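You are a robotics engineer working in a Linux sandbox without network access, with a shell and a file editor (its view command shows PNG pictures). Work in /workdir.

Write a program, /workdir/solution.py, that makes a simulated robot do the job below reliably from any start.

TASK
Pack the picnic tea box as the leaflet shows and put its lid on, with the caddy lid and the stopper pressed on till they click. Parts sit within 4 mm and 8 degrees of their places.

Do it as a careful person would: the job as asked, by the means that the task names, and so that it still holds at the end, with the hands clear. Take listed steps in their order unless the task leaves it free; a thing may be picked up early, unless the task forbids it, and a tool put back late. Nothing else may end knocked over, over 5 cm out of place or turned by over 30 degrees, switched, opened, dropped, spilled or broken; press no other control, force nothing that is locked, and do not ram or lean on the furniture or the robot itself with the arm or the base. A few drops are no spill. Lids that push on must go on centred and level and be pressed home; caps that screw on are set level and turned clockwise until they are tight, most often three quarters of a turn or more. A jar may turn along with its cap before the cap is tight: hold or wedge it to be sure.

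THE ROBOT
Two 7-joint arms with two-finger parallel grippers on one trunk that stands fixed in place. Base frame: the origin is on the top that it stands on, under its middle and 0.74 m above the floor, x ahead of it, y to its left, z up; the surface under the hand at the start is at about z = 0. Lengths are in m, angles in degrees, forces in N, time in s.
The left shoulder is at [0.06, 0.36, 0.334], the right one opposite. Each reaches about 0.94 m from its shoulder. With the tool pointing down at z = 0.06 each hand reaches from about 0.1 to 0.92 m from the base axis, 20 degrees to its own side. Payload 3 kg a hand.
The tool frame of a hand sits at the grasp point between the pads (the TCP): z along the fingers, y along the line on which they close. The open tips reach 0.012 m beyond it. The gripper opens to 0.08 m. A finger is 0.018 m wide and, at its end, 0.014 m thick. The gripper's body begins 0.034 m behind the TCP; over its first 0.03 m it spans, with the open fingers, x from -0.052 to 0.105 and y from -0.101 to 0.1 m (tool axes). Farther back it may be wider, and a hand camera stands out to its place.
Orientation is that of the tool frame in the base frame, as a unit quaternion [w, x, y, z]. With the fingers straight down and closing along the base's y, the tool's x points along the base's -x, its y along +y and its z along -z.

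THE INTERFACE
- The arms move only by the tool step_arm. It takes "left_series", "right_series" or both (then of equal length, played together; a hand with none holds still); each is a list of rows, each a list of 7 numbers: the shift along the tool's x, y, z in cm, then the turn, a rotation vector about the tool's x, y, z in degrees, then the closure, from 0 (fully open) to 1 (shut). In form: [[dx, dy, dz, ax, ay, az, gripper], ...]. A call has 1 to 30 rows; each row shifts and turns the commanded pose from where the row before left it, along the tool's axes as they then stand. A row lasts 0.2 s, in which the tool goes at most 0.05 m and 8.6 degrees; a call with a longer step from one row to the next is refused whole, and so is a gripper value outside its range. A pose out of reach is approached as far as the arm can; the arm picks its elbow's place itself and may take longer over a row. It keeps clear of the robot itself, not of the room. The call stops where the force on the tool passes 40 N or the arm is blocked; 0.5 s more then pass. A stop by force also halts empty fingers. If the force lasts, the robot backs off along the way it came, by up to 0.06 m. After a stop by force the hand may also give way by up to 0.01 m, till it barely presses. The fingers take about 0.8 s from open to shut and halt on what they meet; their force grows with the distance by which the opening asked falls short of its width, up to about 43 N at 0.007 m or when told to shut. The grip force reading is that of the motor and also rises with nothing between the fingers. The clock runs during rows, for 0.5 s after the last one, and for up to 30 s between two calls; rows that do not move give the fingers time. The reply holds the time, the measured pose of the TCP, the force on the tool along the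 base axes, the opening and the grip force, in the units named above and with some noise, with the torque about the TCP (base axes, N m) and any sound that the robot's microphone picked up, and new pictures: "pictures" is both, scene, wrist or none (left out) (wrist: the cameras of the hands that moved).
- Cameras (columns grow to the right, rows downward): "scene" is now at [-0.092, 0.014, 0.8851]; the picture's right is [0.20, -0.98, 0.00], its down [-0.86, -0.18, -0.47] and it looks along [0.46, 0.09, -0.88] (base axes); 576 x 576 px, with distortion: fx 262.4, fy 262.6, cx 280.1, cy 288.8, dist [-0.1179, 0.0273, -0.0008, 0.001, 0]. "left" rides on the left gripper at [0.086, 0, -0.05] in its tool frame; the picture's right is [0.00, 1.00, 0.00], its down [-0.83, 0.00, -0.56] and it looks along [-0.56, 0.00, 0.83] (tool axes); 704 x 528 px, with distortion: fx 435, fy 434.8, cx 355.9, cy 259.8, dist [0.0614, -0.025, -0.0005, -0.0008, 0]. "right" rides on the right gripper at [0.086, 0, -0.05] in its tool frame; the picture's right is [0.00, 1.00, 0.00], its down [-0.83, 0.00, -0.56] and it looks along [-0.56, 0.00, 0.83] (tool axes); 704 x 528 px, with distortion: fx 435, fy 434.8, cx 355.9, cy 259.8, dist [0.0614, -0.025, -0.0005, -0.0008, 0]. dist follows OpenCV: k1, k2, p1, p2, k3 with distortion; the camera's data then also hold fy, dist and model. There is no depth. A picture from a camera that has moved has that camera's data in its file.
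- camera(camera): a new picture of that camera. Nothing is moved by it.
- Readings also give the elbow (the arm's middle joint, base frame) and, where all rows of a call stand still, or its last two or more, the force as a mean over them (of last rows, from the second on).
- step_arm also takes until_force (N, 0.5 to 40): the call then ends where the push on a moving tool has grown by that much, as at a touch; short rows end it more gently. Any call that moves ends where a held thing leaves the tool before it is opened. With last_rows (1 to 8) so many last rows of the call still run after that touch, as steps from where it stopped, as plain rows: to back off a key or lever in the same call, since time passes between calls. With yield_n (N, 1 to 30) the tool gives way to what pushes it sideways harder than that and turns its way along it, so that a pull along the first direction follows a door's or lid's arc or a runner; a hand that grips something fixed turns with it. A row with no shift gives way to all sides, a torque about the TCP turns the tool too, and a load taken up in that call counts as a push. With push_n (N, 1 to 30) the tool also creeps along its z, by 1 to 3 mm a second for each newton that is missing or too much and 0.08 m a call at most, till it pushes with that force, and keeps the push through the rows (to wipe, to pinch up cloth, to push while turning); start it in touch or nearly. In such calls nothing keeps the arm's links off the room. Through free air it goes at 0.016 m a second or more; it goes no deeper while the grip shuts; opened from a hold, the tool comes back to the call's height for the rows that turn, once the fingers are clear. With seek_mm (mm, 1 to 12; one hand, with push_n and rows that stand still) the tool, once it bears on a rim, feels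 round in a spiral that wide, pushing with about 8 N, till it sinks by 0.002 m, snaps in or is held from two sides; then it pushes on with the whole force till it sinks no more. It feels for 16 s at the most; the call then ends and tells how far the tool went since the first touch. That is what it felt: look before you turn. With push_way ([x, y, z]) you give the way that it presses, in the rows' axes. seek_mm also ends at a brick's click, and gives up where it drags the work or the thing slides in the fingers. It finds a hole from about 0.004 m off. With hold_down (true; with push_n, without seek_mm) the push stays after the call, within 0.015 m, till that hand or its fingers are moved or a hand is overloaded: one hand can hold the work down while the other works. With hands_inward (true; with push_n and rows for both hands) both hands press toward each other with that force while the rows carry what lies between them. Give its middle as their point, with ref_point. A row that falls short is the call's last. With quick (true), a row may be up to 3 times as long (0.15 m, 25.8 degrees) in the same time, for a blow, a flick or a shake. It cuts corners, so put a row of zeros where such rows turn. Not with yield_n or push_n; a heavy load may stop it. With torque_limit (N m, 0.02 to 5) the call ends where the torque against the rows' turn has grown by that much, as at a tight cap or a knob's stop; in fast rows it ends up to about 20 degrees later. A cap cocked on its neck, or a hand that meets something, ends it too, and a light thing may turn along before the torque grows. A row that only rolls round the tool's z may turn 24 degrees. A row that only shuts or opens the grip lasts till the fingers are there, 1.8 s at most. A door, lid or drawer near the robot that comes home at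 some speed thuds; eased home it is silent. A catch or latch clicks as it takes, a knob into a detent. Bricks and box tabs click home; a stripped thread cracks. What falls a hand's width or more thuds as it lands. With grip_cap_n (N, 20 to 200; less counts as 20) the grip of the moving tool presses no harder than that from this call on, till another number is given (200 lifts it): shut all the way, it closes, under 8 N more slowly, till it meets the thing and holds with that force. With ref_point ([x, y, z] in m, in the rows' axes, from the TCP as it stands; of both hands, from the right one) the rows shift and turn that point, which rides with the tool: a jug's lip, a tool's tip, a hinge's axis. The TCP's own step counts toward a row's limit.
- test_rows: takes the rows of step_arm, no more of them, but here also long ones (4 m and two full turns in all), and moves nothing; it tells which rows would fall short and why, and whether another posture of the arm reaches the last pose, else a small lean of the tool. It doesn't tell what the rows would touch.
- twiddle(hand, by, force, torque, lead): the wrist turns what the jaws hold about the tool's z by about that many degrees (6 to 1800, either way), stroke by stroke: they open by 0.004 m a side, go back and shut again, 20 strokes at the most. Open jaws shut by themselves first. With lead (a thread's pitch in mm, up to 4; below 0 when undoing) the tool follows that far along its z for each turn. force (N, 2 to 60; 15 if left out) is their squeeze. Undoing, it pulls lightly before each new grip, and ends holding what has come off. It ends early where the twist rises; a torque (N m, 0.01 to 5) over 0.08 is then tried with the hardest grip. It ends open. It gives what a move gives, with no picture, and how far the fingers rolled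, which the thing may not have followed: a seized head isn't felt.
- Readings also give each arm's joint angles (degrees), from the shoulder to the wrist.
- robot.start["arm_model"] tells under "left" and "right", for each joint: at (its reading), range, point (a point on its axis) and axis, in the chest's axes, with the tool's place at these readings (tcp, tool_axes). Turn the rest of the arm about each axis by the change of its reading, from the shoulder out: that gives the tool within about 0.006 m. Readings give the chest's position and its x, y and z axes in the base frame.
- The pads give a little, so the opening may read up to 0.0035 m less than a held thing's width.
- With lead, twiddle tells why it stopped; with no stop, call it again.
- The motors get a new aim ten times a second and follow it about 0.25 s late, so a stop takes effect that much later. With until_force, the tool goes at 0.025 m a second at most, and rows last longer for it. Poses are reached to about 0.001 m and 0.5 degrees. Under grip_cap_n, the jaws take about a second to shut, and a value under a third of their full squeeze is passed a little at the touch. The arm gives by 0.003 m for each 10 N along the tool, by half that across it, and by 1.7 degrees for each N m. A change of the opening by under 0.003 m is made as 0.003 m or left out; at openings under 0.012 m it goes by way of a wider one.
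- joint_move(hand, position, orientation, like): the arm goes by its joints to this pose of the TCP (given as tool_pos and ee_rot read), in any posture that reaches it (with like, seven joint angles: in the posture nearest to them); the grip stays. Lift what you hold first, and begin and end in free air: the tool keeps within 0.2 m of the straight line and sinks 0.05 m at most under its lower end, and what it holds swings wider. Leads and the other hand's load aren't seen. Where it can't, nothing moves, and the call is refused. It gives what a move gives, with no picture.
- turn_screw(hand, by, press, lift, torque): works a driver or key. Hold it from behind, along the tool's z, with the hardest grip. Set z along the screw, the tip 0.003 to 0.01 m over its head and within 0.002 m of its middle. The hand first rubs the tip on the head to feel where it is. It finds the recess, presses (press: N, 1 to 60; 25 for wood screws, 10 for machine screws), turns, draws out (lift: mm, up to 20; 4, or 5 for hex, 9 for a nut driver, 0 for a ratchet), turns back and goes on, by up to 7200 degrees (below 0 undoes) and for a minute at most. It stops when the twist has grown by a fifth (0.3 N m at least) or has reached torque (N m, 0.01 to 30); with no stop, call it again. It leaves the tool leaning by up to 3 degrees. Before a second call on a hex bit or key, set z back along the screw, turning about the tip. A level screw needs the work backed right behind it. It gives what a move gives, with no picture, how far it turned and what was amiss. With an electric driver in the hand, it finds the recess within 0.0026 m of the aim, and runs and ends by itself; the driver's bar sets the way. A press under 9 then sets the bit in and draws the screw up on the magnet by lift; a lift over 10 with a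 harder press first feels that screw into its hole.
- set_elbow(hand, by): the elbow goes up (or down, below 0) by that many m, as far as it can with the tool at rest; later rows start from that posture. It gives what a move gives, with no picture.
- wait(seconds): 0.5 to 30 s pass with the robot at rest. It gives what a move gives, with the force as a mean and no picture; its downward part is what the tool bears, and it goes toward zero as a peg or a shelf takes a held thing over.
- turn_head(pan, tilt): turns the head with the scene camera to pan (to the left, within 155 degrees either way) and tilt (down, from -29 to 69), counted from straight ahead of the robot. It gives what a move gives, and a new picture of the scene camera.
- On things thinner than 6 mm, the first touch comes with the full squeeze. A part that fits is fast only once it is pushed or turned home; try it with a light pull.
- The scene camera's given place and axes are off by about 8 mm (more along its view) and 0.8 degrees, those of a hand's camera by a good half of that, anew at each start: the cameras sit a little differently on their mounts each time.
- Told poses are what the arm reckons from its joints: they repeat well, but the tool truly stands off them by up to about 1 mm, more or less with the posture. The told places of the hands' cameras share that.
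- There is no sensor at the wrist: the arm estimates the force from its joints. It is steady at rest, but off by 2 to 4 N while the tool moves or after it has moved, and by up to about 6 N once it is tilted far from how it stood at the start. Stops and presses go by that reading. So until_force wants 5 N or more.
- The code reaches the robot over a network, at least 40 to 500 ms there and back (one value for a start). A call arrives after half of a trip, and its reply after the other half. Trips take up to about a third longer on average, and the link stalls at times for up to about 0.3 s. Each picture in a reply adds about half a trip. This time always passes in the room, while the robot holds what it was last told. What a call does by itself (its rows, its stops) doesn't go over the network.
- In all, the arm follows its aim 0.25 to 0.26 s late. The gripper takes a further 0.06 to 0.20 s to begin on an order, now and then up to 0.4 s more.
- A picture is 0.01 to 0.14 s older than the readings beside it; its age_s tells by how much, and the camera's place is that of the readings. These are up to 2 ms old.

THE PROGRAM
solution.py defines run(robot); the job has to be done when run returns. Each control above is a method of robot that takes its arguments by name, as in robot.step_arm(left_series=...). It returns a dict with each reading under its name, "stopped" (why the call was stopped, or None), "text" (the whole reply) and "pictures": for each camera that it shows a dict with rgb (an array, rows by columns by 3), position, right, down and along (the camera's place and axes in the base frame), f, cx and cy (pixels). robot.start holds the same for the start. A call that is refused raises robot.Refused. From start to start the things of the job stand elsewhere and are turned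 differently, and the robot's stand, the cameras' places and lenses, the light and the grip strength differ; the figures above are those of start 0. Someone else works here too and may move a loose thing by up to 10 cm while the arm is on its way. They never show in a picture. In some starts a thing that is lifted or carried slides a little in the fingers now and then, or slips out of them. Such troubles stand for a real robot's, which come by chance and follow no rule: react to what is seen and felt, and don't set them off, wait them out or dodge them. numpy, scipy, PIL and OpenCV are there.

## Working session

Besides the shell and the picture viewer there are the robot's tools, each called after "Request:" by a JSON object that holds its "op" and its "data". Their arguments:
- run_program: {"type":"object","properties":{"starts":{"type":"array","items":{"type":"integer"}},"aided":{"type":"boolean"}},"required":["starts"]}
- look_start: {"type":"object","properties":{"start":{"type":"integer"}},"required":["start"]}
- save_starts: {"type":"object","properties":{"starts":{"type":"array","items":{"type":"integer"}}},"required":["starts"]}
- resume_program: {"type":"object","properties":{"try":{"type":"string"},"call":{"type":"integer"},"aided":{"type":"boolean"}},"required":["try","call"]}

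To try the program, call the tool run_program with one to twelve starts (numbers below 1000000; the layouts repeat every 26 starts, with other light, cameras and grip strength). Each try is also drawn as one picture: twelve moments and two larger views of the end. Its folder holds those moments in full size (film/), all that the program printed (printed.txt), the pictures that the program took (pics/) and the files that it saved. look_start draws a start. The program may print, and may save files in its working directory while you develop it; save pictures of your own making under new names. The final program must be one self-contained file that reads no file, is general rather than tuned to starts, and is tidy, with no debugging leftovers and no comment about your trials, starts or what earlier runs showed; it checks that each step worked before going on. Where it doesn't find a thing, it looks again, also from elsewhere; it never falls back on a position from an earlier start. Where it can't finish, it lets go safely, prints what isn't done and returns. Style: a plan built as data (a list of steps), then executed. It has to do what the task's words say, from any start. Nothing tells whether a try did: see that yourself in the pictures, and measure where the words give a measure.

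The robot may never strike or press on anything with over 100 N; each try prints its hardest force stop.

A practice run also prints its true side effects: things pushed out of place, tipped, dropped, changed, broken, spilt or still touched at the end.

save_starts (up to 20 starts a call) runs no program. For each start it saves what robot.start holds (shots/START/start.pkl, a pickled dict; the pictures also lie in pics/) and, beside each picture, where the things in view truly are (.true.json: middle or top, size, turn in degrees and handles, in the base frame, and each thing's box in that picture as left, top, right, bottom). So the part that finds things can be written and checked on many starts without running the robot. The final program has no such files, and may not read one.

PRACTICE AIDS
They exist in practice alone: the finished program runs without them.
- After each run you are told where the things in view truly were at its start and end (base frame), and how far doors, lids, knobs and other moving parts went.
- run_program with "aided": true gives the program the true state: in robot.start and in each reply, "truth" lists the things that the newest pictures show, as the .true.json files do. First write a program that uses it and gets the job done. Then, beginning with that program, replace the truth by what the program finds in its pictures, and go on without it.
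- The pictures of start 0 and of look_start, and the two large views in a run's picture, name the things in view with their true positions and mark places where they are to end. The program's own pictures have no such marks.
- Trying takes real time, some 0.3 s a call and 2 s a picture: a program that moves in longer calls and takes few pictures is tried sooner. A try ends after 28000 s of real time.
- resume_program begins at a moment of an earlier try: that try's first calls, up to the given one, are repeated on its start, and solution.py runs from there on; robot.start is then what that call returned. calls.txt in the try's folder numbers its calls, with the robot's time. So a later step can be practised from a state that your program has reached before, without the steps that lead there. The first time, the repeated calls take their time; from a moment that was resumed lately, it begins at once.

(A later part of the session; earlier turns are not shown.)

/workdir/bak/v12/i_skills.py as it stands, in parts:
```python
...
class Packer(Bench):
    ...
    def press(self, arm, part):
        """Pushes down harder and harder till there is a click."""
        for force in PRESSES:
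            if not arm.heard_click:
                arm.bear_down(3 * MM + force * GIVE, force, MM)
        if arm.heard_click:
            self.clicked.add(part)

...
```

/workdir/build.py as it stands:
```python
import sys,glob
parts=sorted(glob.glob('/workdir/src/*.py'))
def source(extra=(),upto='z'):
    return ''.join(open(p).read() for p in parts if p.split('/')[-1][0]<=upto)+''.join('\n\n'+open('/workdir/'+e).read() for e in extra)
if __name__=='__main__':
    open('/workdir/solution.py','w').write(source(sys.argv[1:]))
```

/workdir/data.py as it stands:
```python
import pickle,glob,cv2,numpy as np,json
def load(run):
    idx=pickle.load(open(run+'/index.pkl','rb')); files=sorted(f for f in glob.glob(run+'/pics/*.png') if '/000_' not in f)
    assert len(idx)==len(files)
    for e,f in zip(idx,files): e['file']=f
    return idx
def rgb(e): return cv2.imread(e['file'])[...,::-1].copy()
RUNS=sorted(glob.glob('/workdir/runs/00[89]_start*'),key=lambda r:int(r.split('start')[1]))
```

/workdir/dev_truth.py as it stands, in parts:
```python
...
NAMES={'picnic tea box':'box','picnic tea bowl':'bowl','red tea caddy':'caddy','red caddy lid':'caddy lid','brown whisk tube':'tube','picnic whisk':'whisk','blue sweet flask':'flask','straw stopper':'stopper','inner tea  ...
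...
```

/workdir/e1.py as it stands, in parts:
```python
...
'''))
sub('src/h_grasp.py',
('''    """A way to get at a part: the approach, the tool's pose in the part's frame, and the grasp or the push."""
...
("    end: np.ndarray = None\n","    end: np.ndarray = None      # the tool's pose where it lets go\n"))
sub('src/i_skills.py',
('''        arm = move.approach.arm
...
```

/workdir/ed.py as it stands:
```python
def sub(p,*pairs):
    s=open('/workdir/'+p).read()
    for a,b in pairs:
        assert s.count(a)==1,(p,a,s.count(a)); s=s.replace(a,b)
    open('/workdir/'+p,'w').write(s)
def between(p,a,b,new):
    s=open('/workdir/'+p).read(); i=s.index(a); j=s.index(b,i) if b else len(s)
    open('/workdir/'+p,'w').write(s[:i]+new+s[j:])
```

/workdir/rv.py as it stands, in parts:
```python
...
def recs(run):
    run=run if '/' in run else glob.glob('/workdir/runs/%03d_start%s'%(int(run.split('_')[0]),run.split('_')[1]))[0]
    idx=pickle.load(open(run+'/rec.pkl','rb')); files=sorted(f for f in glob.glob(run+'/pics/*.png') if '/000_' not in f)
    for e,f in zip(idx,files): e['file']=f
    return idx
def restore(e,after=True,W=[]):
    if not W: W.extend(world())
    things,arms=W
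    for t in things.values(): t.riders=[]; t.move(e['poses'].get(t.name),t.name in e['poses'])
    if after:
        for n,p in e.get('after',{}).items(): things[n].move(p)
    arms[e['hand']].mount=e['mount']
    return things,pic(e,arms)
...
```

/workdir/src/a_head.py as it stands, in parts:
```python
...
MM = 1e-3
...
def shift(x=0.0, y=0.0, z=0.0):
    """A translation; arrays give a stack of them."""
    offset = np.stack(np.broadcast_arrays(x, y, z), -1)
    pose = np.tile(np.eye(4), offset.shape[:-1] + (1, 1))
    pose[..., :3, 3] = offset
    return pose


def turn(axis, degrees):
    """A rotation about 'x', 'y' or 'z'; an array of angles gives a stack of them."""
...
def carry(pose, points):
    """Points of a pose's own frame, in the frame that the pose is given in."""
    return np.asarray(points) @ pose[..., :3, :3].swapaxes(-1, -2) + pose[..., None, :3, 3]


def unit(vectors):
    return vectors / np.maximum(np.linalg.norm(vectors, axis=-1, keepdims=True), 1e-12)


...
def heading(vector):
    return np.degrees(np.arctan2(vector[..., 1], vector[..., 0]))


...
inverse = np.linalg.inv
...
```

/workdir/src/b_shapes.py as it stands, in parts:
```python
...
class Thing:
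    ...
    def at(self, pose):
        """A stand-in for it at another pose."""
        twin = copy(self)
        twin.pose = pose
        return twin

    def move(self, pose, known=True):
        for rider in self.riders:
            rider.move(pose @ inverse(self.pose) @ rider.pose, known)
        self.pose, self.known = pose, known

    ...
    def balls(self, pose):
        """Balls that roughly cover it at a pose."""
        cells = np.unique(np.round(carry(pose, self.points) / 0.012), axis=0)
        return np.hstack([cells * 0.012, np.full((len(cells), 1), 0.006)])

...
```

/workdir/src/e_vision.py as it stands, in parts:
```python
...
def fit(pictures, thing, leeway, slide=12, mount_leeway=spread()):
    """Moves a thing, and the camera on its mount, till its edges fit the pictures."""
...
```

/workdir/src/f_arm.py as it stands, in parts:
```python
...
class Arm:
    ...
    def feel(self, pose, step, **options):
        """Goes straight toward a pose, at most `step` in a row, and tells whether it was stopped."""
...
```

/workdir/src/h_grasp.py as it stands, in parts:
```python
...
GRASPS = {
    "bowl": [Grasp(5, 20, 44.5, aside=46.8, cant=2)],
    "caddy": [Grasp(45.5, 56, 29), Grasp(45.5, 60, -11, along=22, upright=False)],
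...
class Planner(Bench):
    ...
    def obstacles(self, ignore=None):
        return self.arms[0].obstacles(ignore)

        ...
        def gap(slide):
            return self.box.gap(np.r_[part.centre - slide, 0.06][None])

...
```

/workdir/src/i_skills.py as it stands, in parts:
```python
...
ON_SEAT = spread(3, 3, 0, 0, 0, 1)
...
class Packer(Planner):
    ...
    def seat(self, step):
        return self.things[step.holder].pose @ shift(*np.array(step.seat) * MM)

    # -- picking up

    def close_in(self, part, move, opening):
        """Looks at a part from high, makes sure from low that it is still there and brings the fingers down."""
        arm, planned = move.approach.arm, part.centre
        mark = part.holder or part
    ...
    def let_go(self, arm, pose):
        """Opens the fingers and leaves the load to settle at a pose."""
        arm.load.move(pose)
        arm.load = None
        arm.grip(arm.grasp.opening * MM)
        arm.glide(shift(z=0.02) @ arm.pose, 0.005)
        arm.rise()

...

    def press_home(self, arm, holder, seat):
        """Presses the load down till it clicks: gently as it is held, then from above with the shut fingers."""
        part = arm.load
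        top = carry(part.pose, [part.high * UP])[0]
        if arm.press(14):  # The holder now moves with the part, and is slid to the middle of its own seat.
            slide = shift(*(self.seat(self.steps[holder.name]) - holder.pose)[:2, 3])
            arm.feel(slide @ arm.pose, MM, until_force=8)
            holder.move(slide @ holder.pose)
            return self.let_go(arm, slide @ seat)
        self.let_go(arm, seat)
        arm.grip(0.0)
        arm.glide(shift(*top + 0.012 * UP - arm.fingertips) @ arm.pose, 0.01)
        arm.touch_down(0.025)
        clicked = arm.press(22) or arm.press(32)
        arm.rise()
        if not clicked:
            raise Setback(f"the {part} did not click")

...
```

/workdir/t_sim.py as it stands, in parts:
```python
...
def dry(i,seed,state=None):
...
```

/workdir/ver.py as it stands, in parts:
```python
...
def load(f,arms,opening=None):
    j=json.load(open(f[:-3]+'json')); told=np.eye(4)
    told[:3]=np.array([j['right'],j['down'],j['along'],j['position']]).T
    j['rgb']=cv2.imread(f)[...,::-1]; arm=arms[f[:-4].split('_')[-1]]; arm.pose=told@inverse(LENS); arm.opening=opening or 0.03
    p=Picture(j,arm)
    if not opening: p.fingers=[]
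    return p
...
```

Request:
{"op": "resume_program", "data": {"try": "024_start111", "call": 159, "aided": true}}

```text
start 111: the program ran to its end; ended at 365 s after 0 calls; force stops 0; side effects: none; picture: runs/027_start111/film.png
truly, at the start (base frame, m): picnic tea box middle [0.381, -0.231, 0.046], turned 14.0 degrees; picnic tea bowl middle [0.293, -0.428, 0.029], turned 1.0 degrees; red tea caddy middle [0.542, -0.517, 0.022], turned -112.0 degrees; brown whisk tube middle [0.168, -0.221, 0.029], turned -148.0 degrees; picnic whisk middle [0.492, -0.426, 0.037], turned -84.0 degrees; blue sweet flask middle [0.428, -0.473, 0.028], turned 56.0 degrees; inner tea tray middle [0.384, 0.141, 0.019], turned 95.0 degrees; tea box lid middle [0.186, 0.029, 0.017], turned 70.0 degrees; tea box leaflet middle [0.669, -0.236, 0.133], turned -92.0 degrees
truly, at the end (base frame, m): picnic tea box middle [0.381, -0.231, 0.046], turned 14.0 degrees; brown whisk tube middle [0.168, -0.221, 0.029], turned -148.0 degrees; inner tea tray middle [0.384, 0.141, 0.019], turned 95.0 degrees; tea box lid middle [0.186, 0.029, 0.017], turned 70.0 degrees
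```

```bash
cd /workdir && cp bak/final_v23.py solution.py && md5sum solution.py
```

```text
f5907bcba14d9206608d997ee4002aa8  solution.py
```

View /workdir/runs/024_start111/film.png

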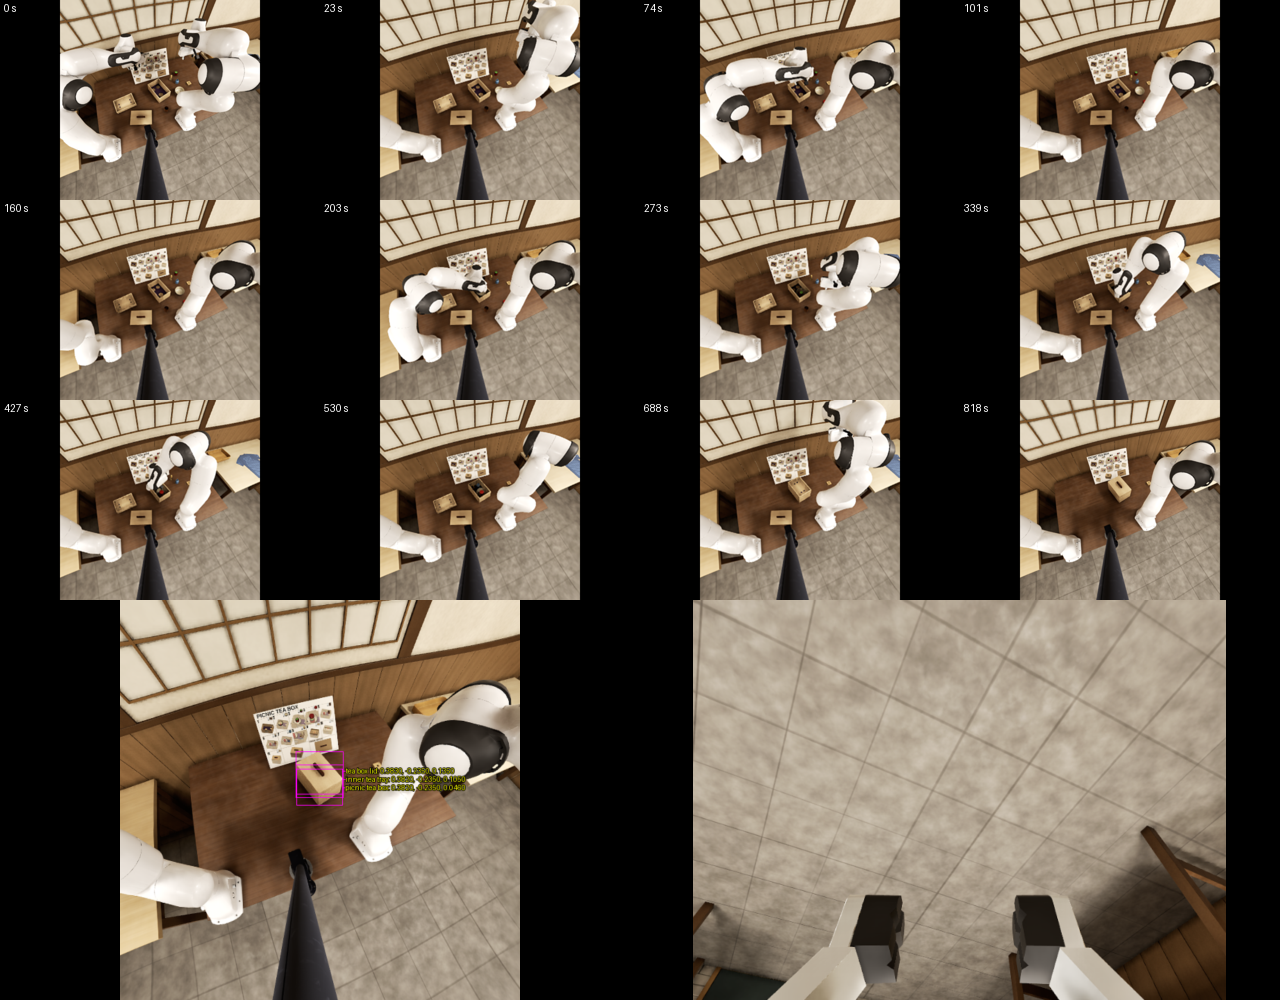

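```bash
cd /workdir && grep -h "EXAMINE bowl" runs/02[23]_start*/log.txt | sed -e 's/  */ /g' | cut -c1-120; grep -h "EXAMINE caddy" runs/02[23]_start*/log.txt | sed -e 's/  */ /g' | cut -c1-120; sed -n '/def on_examine/,+14p' dev_log.py
```

```text
 EXAMINE bowl level 0.77 mv 2.7 0.78/82 xy 2.8 dz 0.9 seat err [ 2.2 -2.1 0.3] tilt 0.0/0
 EXAMINE bowl level 0.81 mv 0.6 0.81/84 xy 0.7 dz 0.2 seat err [-0.6 -0.3 0.3] tilt 0.0/0
 EXAMINE bowl level 0.83 mv 1.3 0.83/102 xy 1.4 dz 0.5 seat err [ 2. -0.8 0.3] tilt 0.0/0
 EXAMINE bowl level 0.83 mv 0.4 0.83/88 xy 0.8 dz 2.0 seat err [0.7 0.4 0.3] tilt 0.0/0
 EXAMINE bowl level 0.82 mv 2.0 0.81/84 xy 2.2 dz 0.8 seat err [0.1 1.5 0.3] tilt 0.0/0
 EXAMINE bowl level 0.77 mv 2.2 0.83/96 xy 2.3 dz 3.1 seat err [-1.5 -1.5 0.3] tilt 0.0/0
 EXAMINE bowl level 0.74 mv 2.0 0.78/81 xy 2.6 dz 1.1 seat err [-0.9 -1.9 0.3] tilt 0.0/0
 EXAMINE bowl level 0.94 mv 2.0 0.94/95 xy 2.2 dz 0.3 seat err [-1.2 1.9 0.3] tilt 0.0/0
 EXAMINE bowl level 0.92 mv 2.5 0.92/101 xy 2.7 dz 0.2 seat err [2.8 0.5 0.3] tilt 0.0/0
 EXAMINE bowl level 0.84 mv 1.9 0.85/82 xy 1.9 dz 0.1 seat err [-0.3 1.7 0.3] tilt 0.0/0
 EXAMINE bowl level 0.89 mv 1.3 0.90/98 xy 1.4 dz 0.1 seat err [-0.4 0.6 0.3] tilt 0.0/0
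 EXAMINE bowl level 0.82 mv 2.0 0.81/84 xy 2.4 dz 0.7 seat err [ 0.7 -1.7 0.3] tilt 0.0/0
 EXAMINE bowl level 0.86 mv 1.9 0.85/91 xy 2.0 dz 1.6 seat err [2. 1.2 0.3] tilt 0.0/0
 EXAMINE bowl level 0.79 mv 2.3 0.79/89 xy 2.3 dz 1.6 seat err [-1. -1.7 0.3] tilt 0.0/0
 EXAMINE bowl level 0.85 mv 2.2 0.85/98 xy 2.3 dz 0.6 seat err [-0.3 -1.9 0.3] tilt 0.0/0
 EXAMINE bowl level 0.92 mv 1.9 0.92/96 xy 1.9 dz 0.4 seat err [ 1.3 -1.8 0.3] tilt 0.0/0
 EXAMINE bowl level 0.88 mv 1.2 0.88/96 xy 1.5 dz 0.8 seat err [ 0.9 -1.1 0.3] tilt 0.0/0
 EXAMINE bowl level 0.84 mv 0.9 0.85/83 xy 0.9 dz 0.6 seat err [-1.3 -0.5 0.3] tilt 0.0/0
 EXAMINE caddy level 0.74 mv 0.2 0.79/175 xy 2.5 dz 0.9 seat err [0.4 0. 0.5] tilt 0.0/0
 EXAMINE caddy level 0.77 mv 1.5 0.88/199 xy 2.8 dz 1.0 seat err [-1.1 -0.6 0.5] tilt 0.0/0
 EXAMINE caddy level 0.76 mv 1.0 0.82/202 xy 1.9 dz 1.2 seat err [1.1 1.9 0.5] tilt 0.0/0
 EXAMINE caddy level 0.75 mv 0.9 0.82/202 xy 2.0 dz 0.9 seat err [ 0.3 -0.2 0.5] tilt 0.0/0
 EXAMINE caddy level 0.84 mv 1.2 0.87/174 xy 1.8 dz 0.7 seat err [-0.5 0.2 0.5] tilt 0.0/0
 EXAMINE caddy level 0.81 mv 0.8 0.85/175 xy 2.7 dz 0.6 seat err [-0.3 -0.7 0.5] tilt 0.0/0
 EXAMINE caddy level 0.81 mv 0.5 0.89/172 xy 2.1 dz 0.9 seat err [-0.4 1.1 0.5] tilt 0.0/0
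 EXAMINE caddy level 0.78 mv 0.9 0.85/172 xy 2.7 dz 0.6 seat err [-0.7 0.2 0.5] tilt 0.0/0
 EXAMINE caddy level 0.79 mv 0.4 0.87/202 xy 0.8 dz 1.0 seat err [0.7 0.5 0.5] tilt 0.0/0
 EXAMINE caddy level 0.65 mv 0.8 0.81/167 xy 3.7 dz 0.4 seat err [ 0.4 -1. 0.5] tilt 0.0/0
 EXAMINE caddy level 0.64 mv 0.8 0.79/168 xy 3.8 dz 0.3 seat err [ 0.4 -0.9 0.5] tilt 0.0/0
 EXAMINE caddy level 0.70 mv 3.3 0.79/170 xy 1.0 dz 0.4 seat err [-1.4 2.9 0.5] tilt 0.0/0
 EXAMINE caddy level 0.79 mv 1.1 0.88/176 xy 3.1 dz 0.4 seat err [ 0.2 -0.9 0.5] tilt 0.0/0
 EXAMINE caddy level 0.87 mv 0.6 0.89/173 xy 2.4 dz 0.6 seat err [-0.3 0.2 0.5] tilt 0.0/0
 EXAMINE caddy level 0.71 mv 0.9 0.78/172 xy 1.8 dz 0.8 seat err [-0.5 0.6 0.5] tilt 0.0/0
 EXAMINE caddy level 0.80 mv 1.7 0.87/176 xy 4.0 dz 0.6 seat err [-0.4 -1.6 0.5] tilt 0.0/0
 EXAMINE caddy level 0.77 mv 1.2 0.82/176 xy 2.9 dz 0.5 seat err [-1. -0.2 0.5] tilt 0.0/0
 EXAMINE caddy level 0.84 mv 1.3 0.91/175 xy 2.3 dz 1.0 seat err [-2. 0.6 0.5] tilt 0.0/0
 EXAMINE caddy level 0.81 mv 1.1 0.82/175 xy 1.0 dz 0.5 seat err [ 0.5 -0.6 0.5] tilt 0.0/0
 EXAMINE caddy level 0.91 mv 0.9 0.92/178 xy 2.5 dz 0.5 seat err [ 0.3 -1. 0.5] tilt 0.0/0
```

```bash
cd /workdir && cat vis.py | head -40; cat > t_lidded.py <<'E'
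from vis import *
from rv import recs,restore
np.set_printoptions(precision=1,suppress=True,linewidth=220,sign='+',floatmode='fixed')
E=[]
for d in sorted(glob.glob('/workdir/runs/02[23]_start*')):
    R=recs(d)
    # the bowl's error in the axes of the hand that put it in
    k=max(i for i,e in enumerate(R) if e['load']=='bowl'); e=R[k]; f=R[k+1]
    T={NAMES[t['name']]:t for t in f['truth'] if t['name'] in NAMES}
    seat=carry(shift(*T['box']['centre'][:2])@turn('z',T['box']['yaw']),[(-0.04,0,0)])[0][:2]
    est=carry(f['poses']['box'],[(-0.04,0,0)])[0][:2]
    out=unit(e['tool'][:2,3]-seat); err=(np.array(T['bowl']['centre'][:2])-est)*1000
    print(d[-11:],'bowl toward the fingers %+.1f, along the rim %+.1f'%(err@out,np.cross(out,err)),'side',carry(inverse(f['poses']['box'])@shift(*f['poses']['box'][:3,3]),[np.r_[out,0]])[0][:2],end=' | lid: ')
    for e in [e for e in R if e['step'] in('tube','whisk') and e['load'] in('tube','whisk') and any(t['name']=='red caddy lid' for t in e['truth'])][:2]:
        things,p=restore(e); T={NAMES[t['name']]:t for t in e['truth'] if t['name'] in NAMES}; lid=things['caddy lid']
        tw=lid.at(lid.pose); s,a=fit([p],tw,ON_SEAT); e1=(tw.centre-T['caddy lid']['centre'])[:2]*1000; e0=(lid.centre-T['caddy lid']['centre'])[:2]*1000
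        print('blind %.1f eye %.1f'%(np.hypot(*e0),np.hypot(*e1)),(inverse(e['tool'])[:2,:2]@e1),'%.2f/%.0f'%(s,a),end='  '); E.append([np.hypot(*e0),np.hypot(*e1)])
    print()
print(np.mean(E,0),np.max(E,0))
E
OMP_NUM_THREADS=1 python t_lidded.py 2>&1 | grep -v Deprec
```

```text
import build,sys,time; exec(build.source(['dev_truth.py']))
from data import *
np.set_printoptions(precision=2,suppress=True,linewidth=220)
class FA:
    def __init__(s,scene): s.scene=scene; s.mount=np.eye(4)
def world():
    things=catalogue(); scene=list(things.values())
    st=pickle.load(open('/workdir/shots/0/start.pkl','rb'))
    scene+=[Chain(st['arm_model'][h],st['chest position']).foot for h in ('left','right')]
    return things,{h:FA(scene) for h in ('left','right')}
def pic(e,arms):
    a=arms[e['hand']]; a.pose=e['tool']; a.opening=e['opening']; return Picture(dict(e['shot'],rgb=rgb(e)),a)
def draw(p,things,crop=None,zoom=1,gamma=0.7,found=True):
    im=(255*(p.shot['rgb']/255.)**gamma).astype(np.uint8)[...,::-1].copy(); o=np.zeros(2)
    if crop:
        uv=p.project(carry(things[0].pose,things[0].points)); c=(uv.max(0)+uv.min(0))/2; half=(uv.max(0)-uv.min(0)).max()/2*1.15+4; zoom=crop/2/half; o=c-half
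    im=cv2.warpAffine(im,np.array([[zoom,0,-o[0]*zoom],[0,zoom,-o[1]*zoom]]),(crop,crop) if crop else (int(704*zoom),int(528*zoom)),flags=cv2.INTER_CUBIC)
    for t in things:
        m=p.match(t,0,2); uv=(p.project(carry(t.pose,m.points))-o)*zoom
        for q,f in zip(uv,m.found): cv2.circle(im,tuple(np.round(q*16).astype(int).tolist()),16,(0,255,0) if f else (255,0,255),-1,cv2.LINE_AA,4)
    return im[::-1,::-1].copy()
def sheet(ims,cols,out='tmp/a.png'):
    ims=list(ims)
    while len(ims)%cols: ims.append(ims[0]*0)
    cv2.imwrite(out,np.vstack([np.hstack(ims[i:i+cols]) for i in range(0,len(ims),cols)]))
def mvec(m): return np.r_[m[:3,3]*1000,np.degrees(Rotation.from_matrix(m[:3,:3]).as_rotvec())]
  print(d[-11:],'bowl toward the fingers %+.1f, along the rim %+.1f'%(err@out,np.cross(out,err)),'side',carry(inverse(f['poses']['box'])@shift(*f['poses']['box'][:3,3]),[np.r_[out,0]])[0][:2],end=' | lid: ')
022_start65 bowl toward the fingers +1.5, along the rim +2.4 side [+1.0 -0.2] | lid: blind 1.2 eye 0.2 [-0.1 -0.2] 0.78/88  blind 1.5 eye 0.1 [-0.1 -0.1] 0.76/91  
022_start66 bowl toward the fingers +0.7, along the rim +0.6 side [+1.0 -0.3] | lid: blind 0.9 eye 5.7 [+5.6 -1.3] 0.53/16  blind 0.9 eye 0.8 [-0.5 +0.7] 0.85/93  
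022_start67 bowl toward the fingers -0.1, along the rim +3.2 side [+1.0 -0.0] | lid: blind 0.8 eye 0.6 [+0.5 -0.2] 0.65/82  blind 1.0 eye 1.8 [-1.0 +1.5] 0.63/95  
022_start68 bowl toward the fingers +1.5, along the rim -1.0 side [+1.0 +0.3] | lid: blind 1.5 eye 1.1 [-0.2 -1.0] 0.75/91  blind 1.5 eye 0.7 [-0.5 -0.5] 0.75/90  
022_start69 bowl toward the fingers +1.7, along the rim -0.9 side [+1.0 +0.3] | lid: blind 1.3 eye 2.1 [+1.9 +0.8] 0.53/44  blind 1.4 eye 2.3 [+2.2 +0.5] 0.49/76  
022_start70 bowl toward the fingers +2.0, along the rim +1.4 side [+1.0 +0.0] | lid: blind 0.1 eye 0.1 [-0.0 -0.1] 0.00/0  blind 0.4 eye 1.7 [-1.3 +1.0] 0.63/93  
022_start71 bowl toward the fingers +2.1, along the rim +1.5 side [+0.9 +0.5] | lid: blind 1.0 eye 1.8 [-1.7 +0.3] 0.81/89  blind 1.6 eye 1.3 [+1.0 +0.8] 0.72/37  
022_start72 bowl toward the fingers +2.3, along the rim -0.7 side [+1.0 +0.3] | lid: blind 0.8 eye 3.6 [+3.0 +2.0] 0.53/56  blind 1.0 eye 3.7 [+2.9 -2.3] 0.31/89  
022_start73 bowl toward the fingers +0.8, along the rim -2.8 side [+1.0 -0.3] | lid: blind 0.6 eye 0.7 [+0.7 -0.3] 0.81/91  blind 1.3 eye 0.2 [-0.1 -0.2] 0.88/40  
022_start74 bowl toward the fingers +1.6, along the rim +1.2 side [+1.0 -0.3] | lid: blind 2.1 eye 1.1 [+0.9 -0.7] 0.81/58  blind 1.8 eye 0.5 [-0.5 -0.2] 0.73/95  
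022_start76 bowl toward the fingers +0.7, along the rim -0.6 side [+1.0 -0.3] | lid: blind 0.9 eye 1.5 [-1.2 +1.0] 0.67/94  blind 1.5 eye 0.8 [+0.8 -0.1] 0.62/89  
022_start77 bowl toward the fingers +1.5, along the rim +1.2 side [+1.0 -0.2] | lid: blind 1.4 eye 0.7 [+0.5 +0.6] 0.87/48  blind 1.7 eye 0.6 [+0.5 +0.3] 0.77/81  
023_start68 bowl toward the fingers +2.2, along the rim -0.6 side [+1.0 +0.3] | lid: blind 1.2 eye 0.8 [+0.1 -0.8] 0.67/91  blind 0.9 eye 0.2 [-0.2 -0.2] 0.70/92  
023_start70 bowl toward the fingers +1.2, along the rim +1.7 side [+1.0 +0.0] | lid: blind 1.0 eye 1.0 [-0.7 +0.7] 0.16/21  blind 1.3 eye 1.7 [+1.2 -1.1] 0.38/85  
023_start77 bowl toward the fingers +1.5, along the rim -0.8 side [+1.0 +0.3] | lid: blind 1.4 eye 0.9 [+0.3 +0.9] 0.75/54  blind 1.7 eye 0.4 [+0.2 +0.3] 0.74/94  
023_start78 bowl toward the fingers +1.8, along the rim +1.9 side [+1.0 -0.3] | lid: blind 1.0 eye 1.1 [+0.3 -1.1] 0.85/63  blind 1.1 eye 1.0 [-0.2 -1.0] 0.81/98  
023_start79 bowl toward the fingers -0.2, along the rim -0.9 side [+1.0 -0.3] | lid: blind 0.9 eye 0.9 [+0.9 +0.4] 0.46/44  blind 1.2 eye 1.1 [+0.2 +1.1] 0.59/92  
023_start80 bowl toward the fingers +1.6, along the rim -1.5 side [+1.0 -0.2] | lid: blind 0.6 eye 0.6 [+0.6 -0.1] 0.00/0  blind 0.5 eye 0.4 [+0.4 -0.0] 0.64/96  
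[+1.1 +1.2] [+2.1 +5.7]
```

```bash
cd /workdir && cat > solution.py <<'E'
def run(robot):
    s = robot.start
    print([(h, [round(v * 1000, 1) for v in s[h + "_tool_pos"]], s[h + "_ee_rot"], s[h + "_ft_force"], s[h + "_grip_width"]) for h in ("right",)], s.get("stopped"))
E
```

```text
(no output)
```

Request:
{"op": "resume_program", "data": {"try": "024_start111", "call": 150, "aided": true}}

```text
start 111: the program ran to its end; ended at 339 s after 0 calls; force stops 0; side effects: cb caddy lid is still touched; picture: runs/028_start111/film.png
truly, at the start (base frame, m): picnic tea box middle [0.381, -0.231, 0.046], turned 14.0 degrees; picnic tea bowl middle [0.293, -0.428, 0.029], turned 1.0 degrees; red tea caddy middle [0.542, -0.517, 0.022], turned -112.0 degrees; brown whisk tube middle [0.168, -0.221, 0.029], turned -148.0 degrees; picnic whisk middle [0.492, -0.426, 0.037], turned -84.0 degrees; blue sweet flask middle [0.428, -0.473, 0.028], turned 56.0 degrees; inner tea tray middle [0.384, 0.141, 0.019], turned 95.0 degrees; tea box lid middle [0.186, 0.029, 0.017], turned 70.0 degrees; tea box leaflet middle [0.669, -0.236, 0.133], turned -92.0 degrees
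truly, at the end (base frame, m): picnic tea box middle [0.381, -0.231, 0.046], turned 14.0 degrees; picnic tea bowl middle [0.343, -0.24, 0.036], turned -79.0 degrees; red tea caddy middle [0.338, -0.243, 0.044], turned -83.0 degrees; brown whisk tube middle [0.168, -0.221, 0.029], turned -148.0 degrees; blue sweet flask middle [0.428, -0.473, 0.028], turned 56.0 degrees; inner tea tray middle [0.384, 0.141, 0.019], turned 95.0 degrees; tea box lid middle [0.186, 0.029, 0.017], turned 70.0 degrees; red caddy lid middle [0.338, -0.243, 0.067], turned 90.0 degrees; tea box leaflet middle [0.669, -0.236, 0.133], turned -92.0 degrees
[('right', [339.8, -241.7, 73.3], [-0.082, -0.376, 0.923, -0.028], [-0.9, -1.2, -0.6], 0.0448)] stopped in row 18 (right hand): the force on the tool changed by as much as was asked; the commanded pose now lies on the row's line, as far along as the tool got
```

Request:
{"op": "resume_program", "data": {"try": "024_start111", "call": 151, "aided": true}}

```text
start 111: the program ran to its end; ended at 342 s after 0 calls; force stops 0; side effects: cb caddy lid is still touched; picture: runs/029_start111/film.png
truly, at the start (base frame, m): picnic tea box middle [0.381, -0.231, 0.046], turned 14.0 degrees; picnic tea bowl middle [0.293, -0.428, 0.029], turned 1.0 degrees; red tea caddy middle [0.542, -0.517, 0.022], turned -112.0 degrees; brown whisk tube middle [0.168, -0.221, 0.029], turned -148.0 degrees; picnic whisk middle [0.492, -0.426, 0.037], turned -84.0 degrees; blue sweet flask middle [0.428, -0.473, 0.028], turned 56.0 degrees; inner tea tray middle [0.384, 0.141, 0.019], turned 95.0 degrees; tea box lid middle [0.186, 0.029, 0.017], turned 70.0 degrees; tea box leaflet middle [0.669, -0.236, 0.133], turned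 -92.0 degrees
truly, at the end (base frame, m): picnic tea box middle [0.381, -0.231, 0.046], turned 14.0 degrees; picnic tea bowl middle [0.343, -0.24, 0.036], turned -79.0 degrees; red tea caddy middle [0.339, -0.242, 0.044], turned -83.0 degrees; brown whisk tube middle [0.168, -0.221, 0.029], turned -148.0 degrees; blue sweet flask middle [0.428, -0.473, 0.028], turned 56.0 degrees; inner tea tray middle [0.384, 0.141, 0.019], turned 95.0 degrees; tea box lid middle [0.186, 0.029, 0.017], turned 70.0 degrees; red caddy lid middle [0.339, -0.242, 0.066], turned 89.0 degrees; tea box leaflet middle [0.669, -0.236, 0.133], turned -92.0 degrees
[('right', [340.1, -241.6, 72.6], [-0.082, -0.376, 0.923, -0.029], [-1.0, 1.8, 2.4], 0.0448)] stopped in row 7 (right hand): the force on the tool changed by as much as was asked; the commanded pose now lies on the row's line, as far along as the tool got
```

Request:
{"op": "resume_program", "data": {"try": "024_start111", "call": 152, "aided": true}}

```text
start 111: the program ran to its end; ended at 342 s after 0 calls; force stops 0; side effects: cb caddy lid is still touched; picture: runs/030_start111/film.png
truly, at the start (base frame, m): picnic tea box middle [0.381, -0.231, 0.046], turned 14.0 degrees; picnic tea bowl middle [0.293, -0.428, 0.029], turned 1.0 degrees; red tea caddy middle [0.542, -0.517, 0.022], turned -112.0 degrees; brown whisk tube middle [0.168, -0.221, 0.029], turned -148.0 degrees; picnic whisk middle [0.492, -0.426, 0.037], turned -84.0 degrees; blue sweet flask middle [0.428, -0.473, 0.028], turned 56.0 degrees; inner tea tray middle [0.384, 0.141, 0.019], turned 95.0 degrees; tea box lid middle [0.186, 0.029, 0.017], turned 70.0 degrees; tea box leaflet middle [0.669, -0.236, 0.133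], turned -92.0 degrees
truly, at the end (base frame, m): picnic tea box middle [0.381, -0.231, 0.046], turned 14.0 degrees; picnic tea bowl middle [0.343, -0.24, 0.036], turned -79.0 degrees; red tea caddy middle [0.339, -0.242, 0.044], turned -83.0 degrees; brown whisk tube middle [0.168, -0.221, 0.029], turned -148.0 degrees; blue sweet flask middle [0.428, -0.473, 0.028], turned 56.0 degrees; inner tea tray middle [0.384, 0.141, 0.019], turned 95.0 degrees; tea box lid middle [0.186, 0.029, 0.017], turned 70.0 degrees; red caddy lid middle [0.339, -0.243, 0.066], turned 90.0 degrees; tea box leaflet middle [0.669, -0.236, 0.133], turned -92.0 degrees
[('right', [340.2, -241.5, 72.1], [-0.082, -0.376, 0.923, -0.029], [-0.4, 0.0, 0.3], 0.0448)] None
```

Request:
{"op": "resume_program", "data": {"try": "024_start111", "call": 155, "aided": true}}

```text
start 111: the program ran to its end; ended at 347 s after 0 calls; force stops 0; side effects: none; picture: runs/031_start111/film.png
truly, at the start (base frame, m): picnic tea box middle [0.381, -0.231, 0.046], turned 14.0 degrees; picnic tea bowl middle [0.293, -0.428, 0.029], turned 1.0 degrees; red tea caddy middle [0.542, -0.517, 0.022], turned -112.0 degrees; brown whisk tube middle [0.168, -0.221, 0.029], turned -148.0 degrees; picnic whisk middle [0.492, -0.426, 0.037], turned -84.0 degrees; blue sweet flask middle [0.428, -0.473, 0.028], turned 56.0 degrees; inner tea tray middle [0.384, 0.141, 0.019], turned 95.0 degrees; tea box lid middle [0.186, 0.029, 0.017], turned 70.0 degrees; tea box leaflet middle [0.669, -0.236, 0.133], turned -92.0 degrees
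truly, at the end (base frame, m): picnic tea box middle [0.381, -0.231, 0.046], turned 14.0 degrees; picnic tea bowl middle [0.343, -0.24, 0.036], turned -79.0 degrees; red tea caddy middle [0.339, -0.242, 0.044], turned -83.0 degrees; brown whisk tube middle [0.168, -0.221, 0.029], turned -148.0 degrees; blue sweet flask middle [0.428, -0.473, 0.028], turned 56.0 degrees; inner tea tray middle [0.384, 0.141, 0.019], turned 95.0 degrees; tea box lid middle [0.186, 0.029, 0.017], turned 70.0 degrees; red caddy lid middle [0.339, -0.242, 0.066], turned 90.0 degrees; tea box leaflet middle [0.669, -0.236, 0.133], turned -92.0 degrees
[('right', [340.5, -241.3, 200.0], [-0.081, -0.376, 0.923, -0.028], [0.1, 0.9, -0.6], 0.0568)] None
```

```bash
cd /workdir && cp bak/final_v23.py solution.py && md5sum solution.py
```

```text
f5907bcba14d9206608d997ee4002aa8  solution.py
```

```bash
cd /workdir && cat > tmp/e.py <<'E'
from ed import *
sub('src/h_grasp.py',('aside=46.8, cant=2','aside=45.4, cant=2'))
sub('src/i_skills.py',("""        return self.things[step.holder].pose @ shift(*np.array(step.seat) * MM)
""","""        return self.things[step.holder].pose @ shift(*np.array(step.seat) * MM)

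    def ideal_seat(self, step):
        \"\"\"Where a seat would be if all that is under it sat exactly.\"\"\"
        under = self.steps.get(step.holder)
        return self.ideal_seat(under) @ shift(*np.array(step.seat) * MM) if under else self.seat(step)
"""),
("""    def press_home(self, arm, holder, seat):
""","""    def recentre(self, arm, holder):
        \"\"\"Slides a holder, by the load that is fast on it, to between its seat and its ideal one; gives the slide.\"\"\"
        step = self.steps[holder.name]
        aim = (self.seat(step) + self.ideal_seat(step))[:2, 3] / 2
        for _ in range(4):  # The arm falls short on short ways.
            miss = aim - arm.load.pose[:2, 3]
            if np.linalg.norm(miss) < 0.5 * MM or arm.feel(shift(*miss) @ arm.pose, MM, until_force=8):
                break
        slide = shift(*(arm.load.pose - holder.pose)[:2, 3])
        holder.move(slide @ holder.pose)
        return slide

    def press_home(self, arm, holder, seat):
"""),
("""        if arm.press(14):  # The holder now moves with the part, and is slid to the middle of its own seat.
            slide = shift(*(self.seat(self.steps[holder.name]) - holder.pose)[:2, 3])
            arm.feel(slide @ arm.pose, MM, until_force=8)
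            holder.move(slide @ holder.pose)
            return self.let_go(arm, slide @ seat)
""","""        if arm.press(14):
            return self.let_go(arm, self.recentre(arm, holder) @ seat)
"""))
E
python tmp/e.py && awk 'length>120' src/*.py; grep -n "def press_home" -A16 src/i_skills.py; ./simall "MOVES=1 SLIP=0.05" 0 7 13 20 | cut -c1-250; python build.py dev_truth.py dev_log.py
```

```text
154:    def press_home(self, arm, holder, seat):
155-        """Presses the load down till it clicks: gently as it is held, then from above with the shut fingers."""
156-        part = arm.load
157-        top = carry(part.pose, [part.high * UP])[0]
158-        if arm.press(14):
159-            return self.let_go(arm, self.recentre(arm, holder) @ seat)
160-        self.let_go(arm, seat)
161-        arm.grip(0.0)
162-        arm.glide(shift(*top + 0.012 * UP - arm.fingertips) @ arm.pose, 0.01)
163-        arm.touch_down(0.025)
164-        clicked = arm.press(22) or arm.press(32)
165-        arm.rise()
166-        if not clicked:
167-            raise Setback(f"the {part} did not click")
168-
169-    def put(self, arm, step):
170-        """Brings the load over its seat, lines it up by eye, puts it in and lets go."""
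 0:0 ok |bol r2 |cay l0 |cad r0 |tue r0 |whk r0 |flk l38 down r0 |str r45 down r24 r0 |try l0 |sce l20 |lid l38 [104 moves, 51s]
 7:0 ok |bol l2 |cay r10 |cad r52 down r10 |tue r38 down r0 |whk r0 SLIP whisk [ 0.42 -0.39] tilt 97 <whisk slipped> <unreach whisk> r24 down r20 down l0 |flk r0 |str r24 r0 |try l0 |sce r0 |lid l0 [139 moves, 66s]
13:0 ok |bol l30 down r2 |cay r0 |cad r0 |tue l0 |whk l0 |flk r38 down r10 |str r0 down r24 r0 |try r0 |sce r0 |lid r0 [100 moves, 51s]
20:0 FAIL |bol l10 |cay r0 |cad r52 down r0 |tue l0 |whk l0 |flk l0 |str r24 r10 |try r0 |sce <unreach scoop case> <unreach scoop case> <unreach scoop case> <unreach scoop case> <unreach scoop case> <unreach scoop case> <unreach scoop case> <unreach 
```

```bash
cd /workdir && sed -n 60,120p t_sim.py; OMP_NUM_THREADS=1 python t_sim.py MOVES=1 SLIP=0.05 20 | cut -c1-900
```

```text
    old=getattr(cls,name); setattr(cls,name,lambda *a,**k:f(old,*a,**k))
def touch(old,arm,depth): arm.feel(shift(z=-(depth-0.005 if arm.load else 0.012))@arm.pose,0.005)
hook(Arm,'touch_down',touch)
hook(Arm,'press',lambda old,arm,force:force>20 or arm.load.name!='stopper')
hook(Packer,'wipe',lambda old,s,stand:old(s,stand))
def lean(part,m): return '%s%.0f'%(m.approach.arm.name[0],angle_between((part.pose@m.tool)[:3,2],-UP))
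def take(old,s,part,m): say(lean(part,m)); W['r'].width=m.grasp.width*MM; W['target']=part; old(s,part,m); W['r'].worst={}
hook(Packer,'take',take)
def push(old,s,part,m): say('PUSH',part.name,lean(part,m),(m.push[:2]*100).round()); W['r'].width=0; W['target']=part; old(s,part,m); W['T'][part.name]=part.pose
hook(Packer,'push',push)
def let_go(old,s,arm,pose): W['T'][arm.load.name]=pose; W['target']=arm.load; W['r'].width=0; old(s,arm,pose)
hook(Packer,'let_go',let_go)
hook(Packer,'set_down',lambda old,s,arm,goals:(say('down'),old(s,arm,goals)))
def advance(old,s,step):
    if W.get('step')!=step.part: say('|'+step.part[:2]+step.part[-1]); W['step']=step.part
    old(s,step)
hook(Packer,'advance',advance)
def dry(i,seed,state=None):
    global rng; rng=np.random.default_rng(seed*100+i); OUT.clear(); W.clear()
    r=Sim(i); T=catalogue(); take_truth(T,r.start['truth'])
    if i<24:
        for e in load(RUNS[i])[:10][::-1]: take_truth(T,e['truth'])
        for n,pose in STANDS[i].items(): T[n].move(pose)
    else:
        for n,pose in EXTRA[i].items():
            if T[n].pose is None: T[n].move(pose)
    y=T['stand'].centre[1]; W.update(table=np.array([[0,y-0.22],[0.74,y+1.02]]),r=r)
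    p=Packer(r,PLAN); W.update(p=p,left=p.arms[0],right=p.arms[1])
    for _ in range(MOVES):
        t=T[rng.choice([s.part for s in PLAN])]
        for _ in range(50):
            a=rng.uniform(0,6.28); pose=shift(np.cos(a)*0.08,np.sin(a)*0.08)@t.pose
            if gap_to([o for o in [*T.values(),*fixtures(),*(c.foot for c in r.ch.values())] if o is not t and o.pose is not None],t.balls(pose))>0.012 and W['table'][0,1]+0.05<pose[1,3]<W['table'][1,1]-0.05: t.pose=pose; break
    W['T']={n:t.pose for n,t in T.items()}
    if state:
        for n,t in p.things.items(): t.move(state.get(n,W['T'][n])); W['T'][n]=t.pose
        for s in PLAN:
            if p.is_near_seat(s): p.things[s.part].ride(p.things[s.holder])
        p.surveyed,p.table=True,W['table']
        for arm in p.arms: arm.read(r.set(arm.name,arm.parking.copy()))
    t=time.time()
    try: p.work(); p.stand_clear()
    except Exception: say(traceback.format_exc())
    text=' '.join(OUT)
    for a,b in (('the ',''),(' out of fingers',''),(' arm found no clear way',' no way'),('no hand can get at','unreach'),('ref ref','ref')): text=text.replace(a,b)
    print('%2d:%d'%(i,seed),'FAIL' if p.undone() else 'ok',text[:700],'[%d moves, %.0fs]'%(r.nj,time.time()-t),flush=True)
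    return p
def recorded(a):
    run,n=a.split('@'); k,i=map(int,run.split('_')); R=pickle.load(open('runs/%03d_start%d/rec.pkl'%(k,i),'rb')); state={}
    for e in R:
        if e['n']<=int(n): state.update(e['poses']); state.update(e.get('after',{}))
    return i%26,0,state
EXTRA={24:{'stand':shift(0.36,-0.30)},25:{'stand':shift(0.36,-0.42)}}; SLIP=0; MOVES=0
if __name__=='__main__':
    for a in sys.argv[1:]:
        if '=' in a: exec(a); continue
        if '@' in a: dry(*recorded(a)); continue
        i,*seed=map(int,a.split(':')); dry(i,seed[0] if seed else 0)
20:0 FAIL |bol l10 |cay r0 |cad r52 down r0 |tue l0 |whk l0 |flk l0 |str r24 r10 |try r0 |sce <unreach scoop case> <unreach scoop case> <unreach scoop case> <unreach scoop case> <unreach scoop case> <unreach scoop case> <unreach scoop case> <unreach scoop case> <unreach scoop case> <unreach scoop case> <unreach scoop case> <unreach scoop case> <unreach scoop case> <unreach scoop case> <unreach scoop case> [137 moves, 88s]
```

```bash
cd /workdir && cat > tmp/w.py <<'E'
import t_sim as S
from t_sim import *
S.MOVES=0; S.SLIP=0; S.dry(20,0); a={n:t[:2,3].copy() for n,t in S.W['T'].items()}
S.MOVES=1; S.SLIP=0.05; p=S.dry(20,0)
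for n in('box','scoop case','stand','leaflet','lid'): print(n,S.W['T'][n][:2,3],heading(S.W['T'][n][:3,0]).round())
sc=p.things['scoop case']; print({t.name:round(float(t.gap(sc.balls(sc.pose))),3) for t in p.obstacles(sc)})
import json; print([(t['centre'],t['yaw']) for t in S.W['r'].start['truth'] if 'scoop' in t['name']])
E
OMP_NUM_THREADS=1 python tmp/w.py | cut -c1-400
```

```text
20:0 ok |bol l10 |cay r0 |cad r52 down r0 |tue l0 |whk l0 |flk l0 |str r24 r10 |try l0 |sce l0 |lid r10 [99 moves, 30s]
20:0 FAIL |bol l10 |cay r0 |cad r52 down r0 |tue l0 |whk l0 |flk l0 |str r24 r10 |try r0 |sce <unreach scoop case> <unreach scoop case> <unreach scoop case> <unreach scoop case> <unreach scoop case> <unreach scoop case> <unreach scoop case> <unreach scoop case> <unreach scoop case> <unreach scoop case> <unreach scoop case> <unreach scoop case> <unreach scoop case> <unreach scoop case> <unreach sco
box [0.38 0.01] -66.0
scoop case [ 0.49 -0.16] -101.0
stand [ 0.31 -0.45] 0.0
leaflet [ 0.54 -0.1 ] -90.0
lid [0.15 0.18] -77.0
{'box': 0.015, 'lid': 0.05, 'tray': 0.05, 'bowl': 0.05, 'stand': 0.05, 'caddy': 0.05, 'caddy lid': 0.05, 'flask': 0.05, 'whisk': 0.05, 'tube': 0.05, 'stopper': 0.05, 'leaflet': 0.018, 'wall': 0.05, 'mast': 0.05, 'pole': 0.05, 'foot': 0.05}
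[([0.43, -0.211, 0.008], -101.0)]
```

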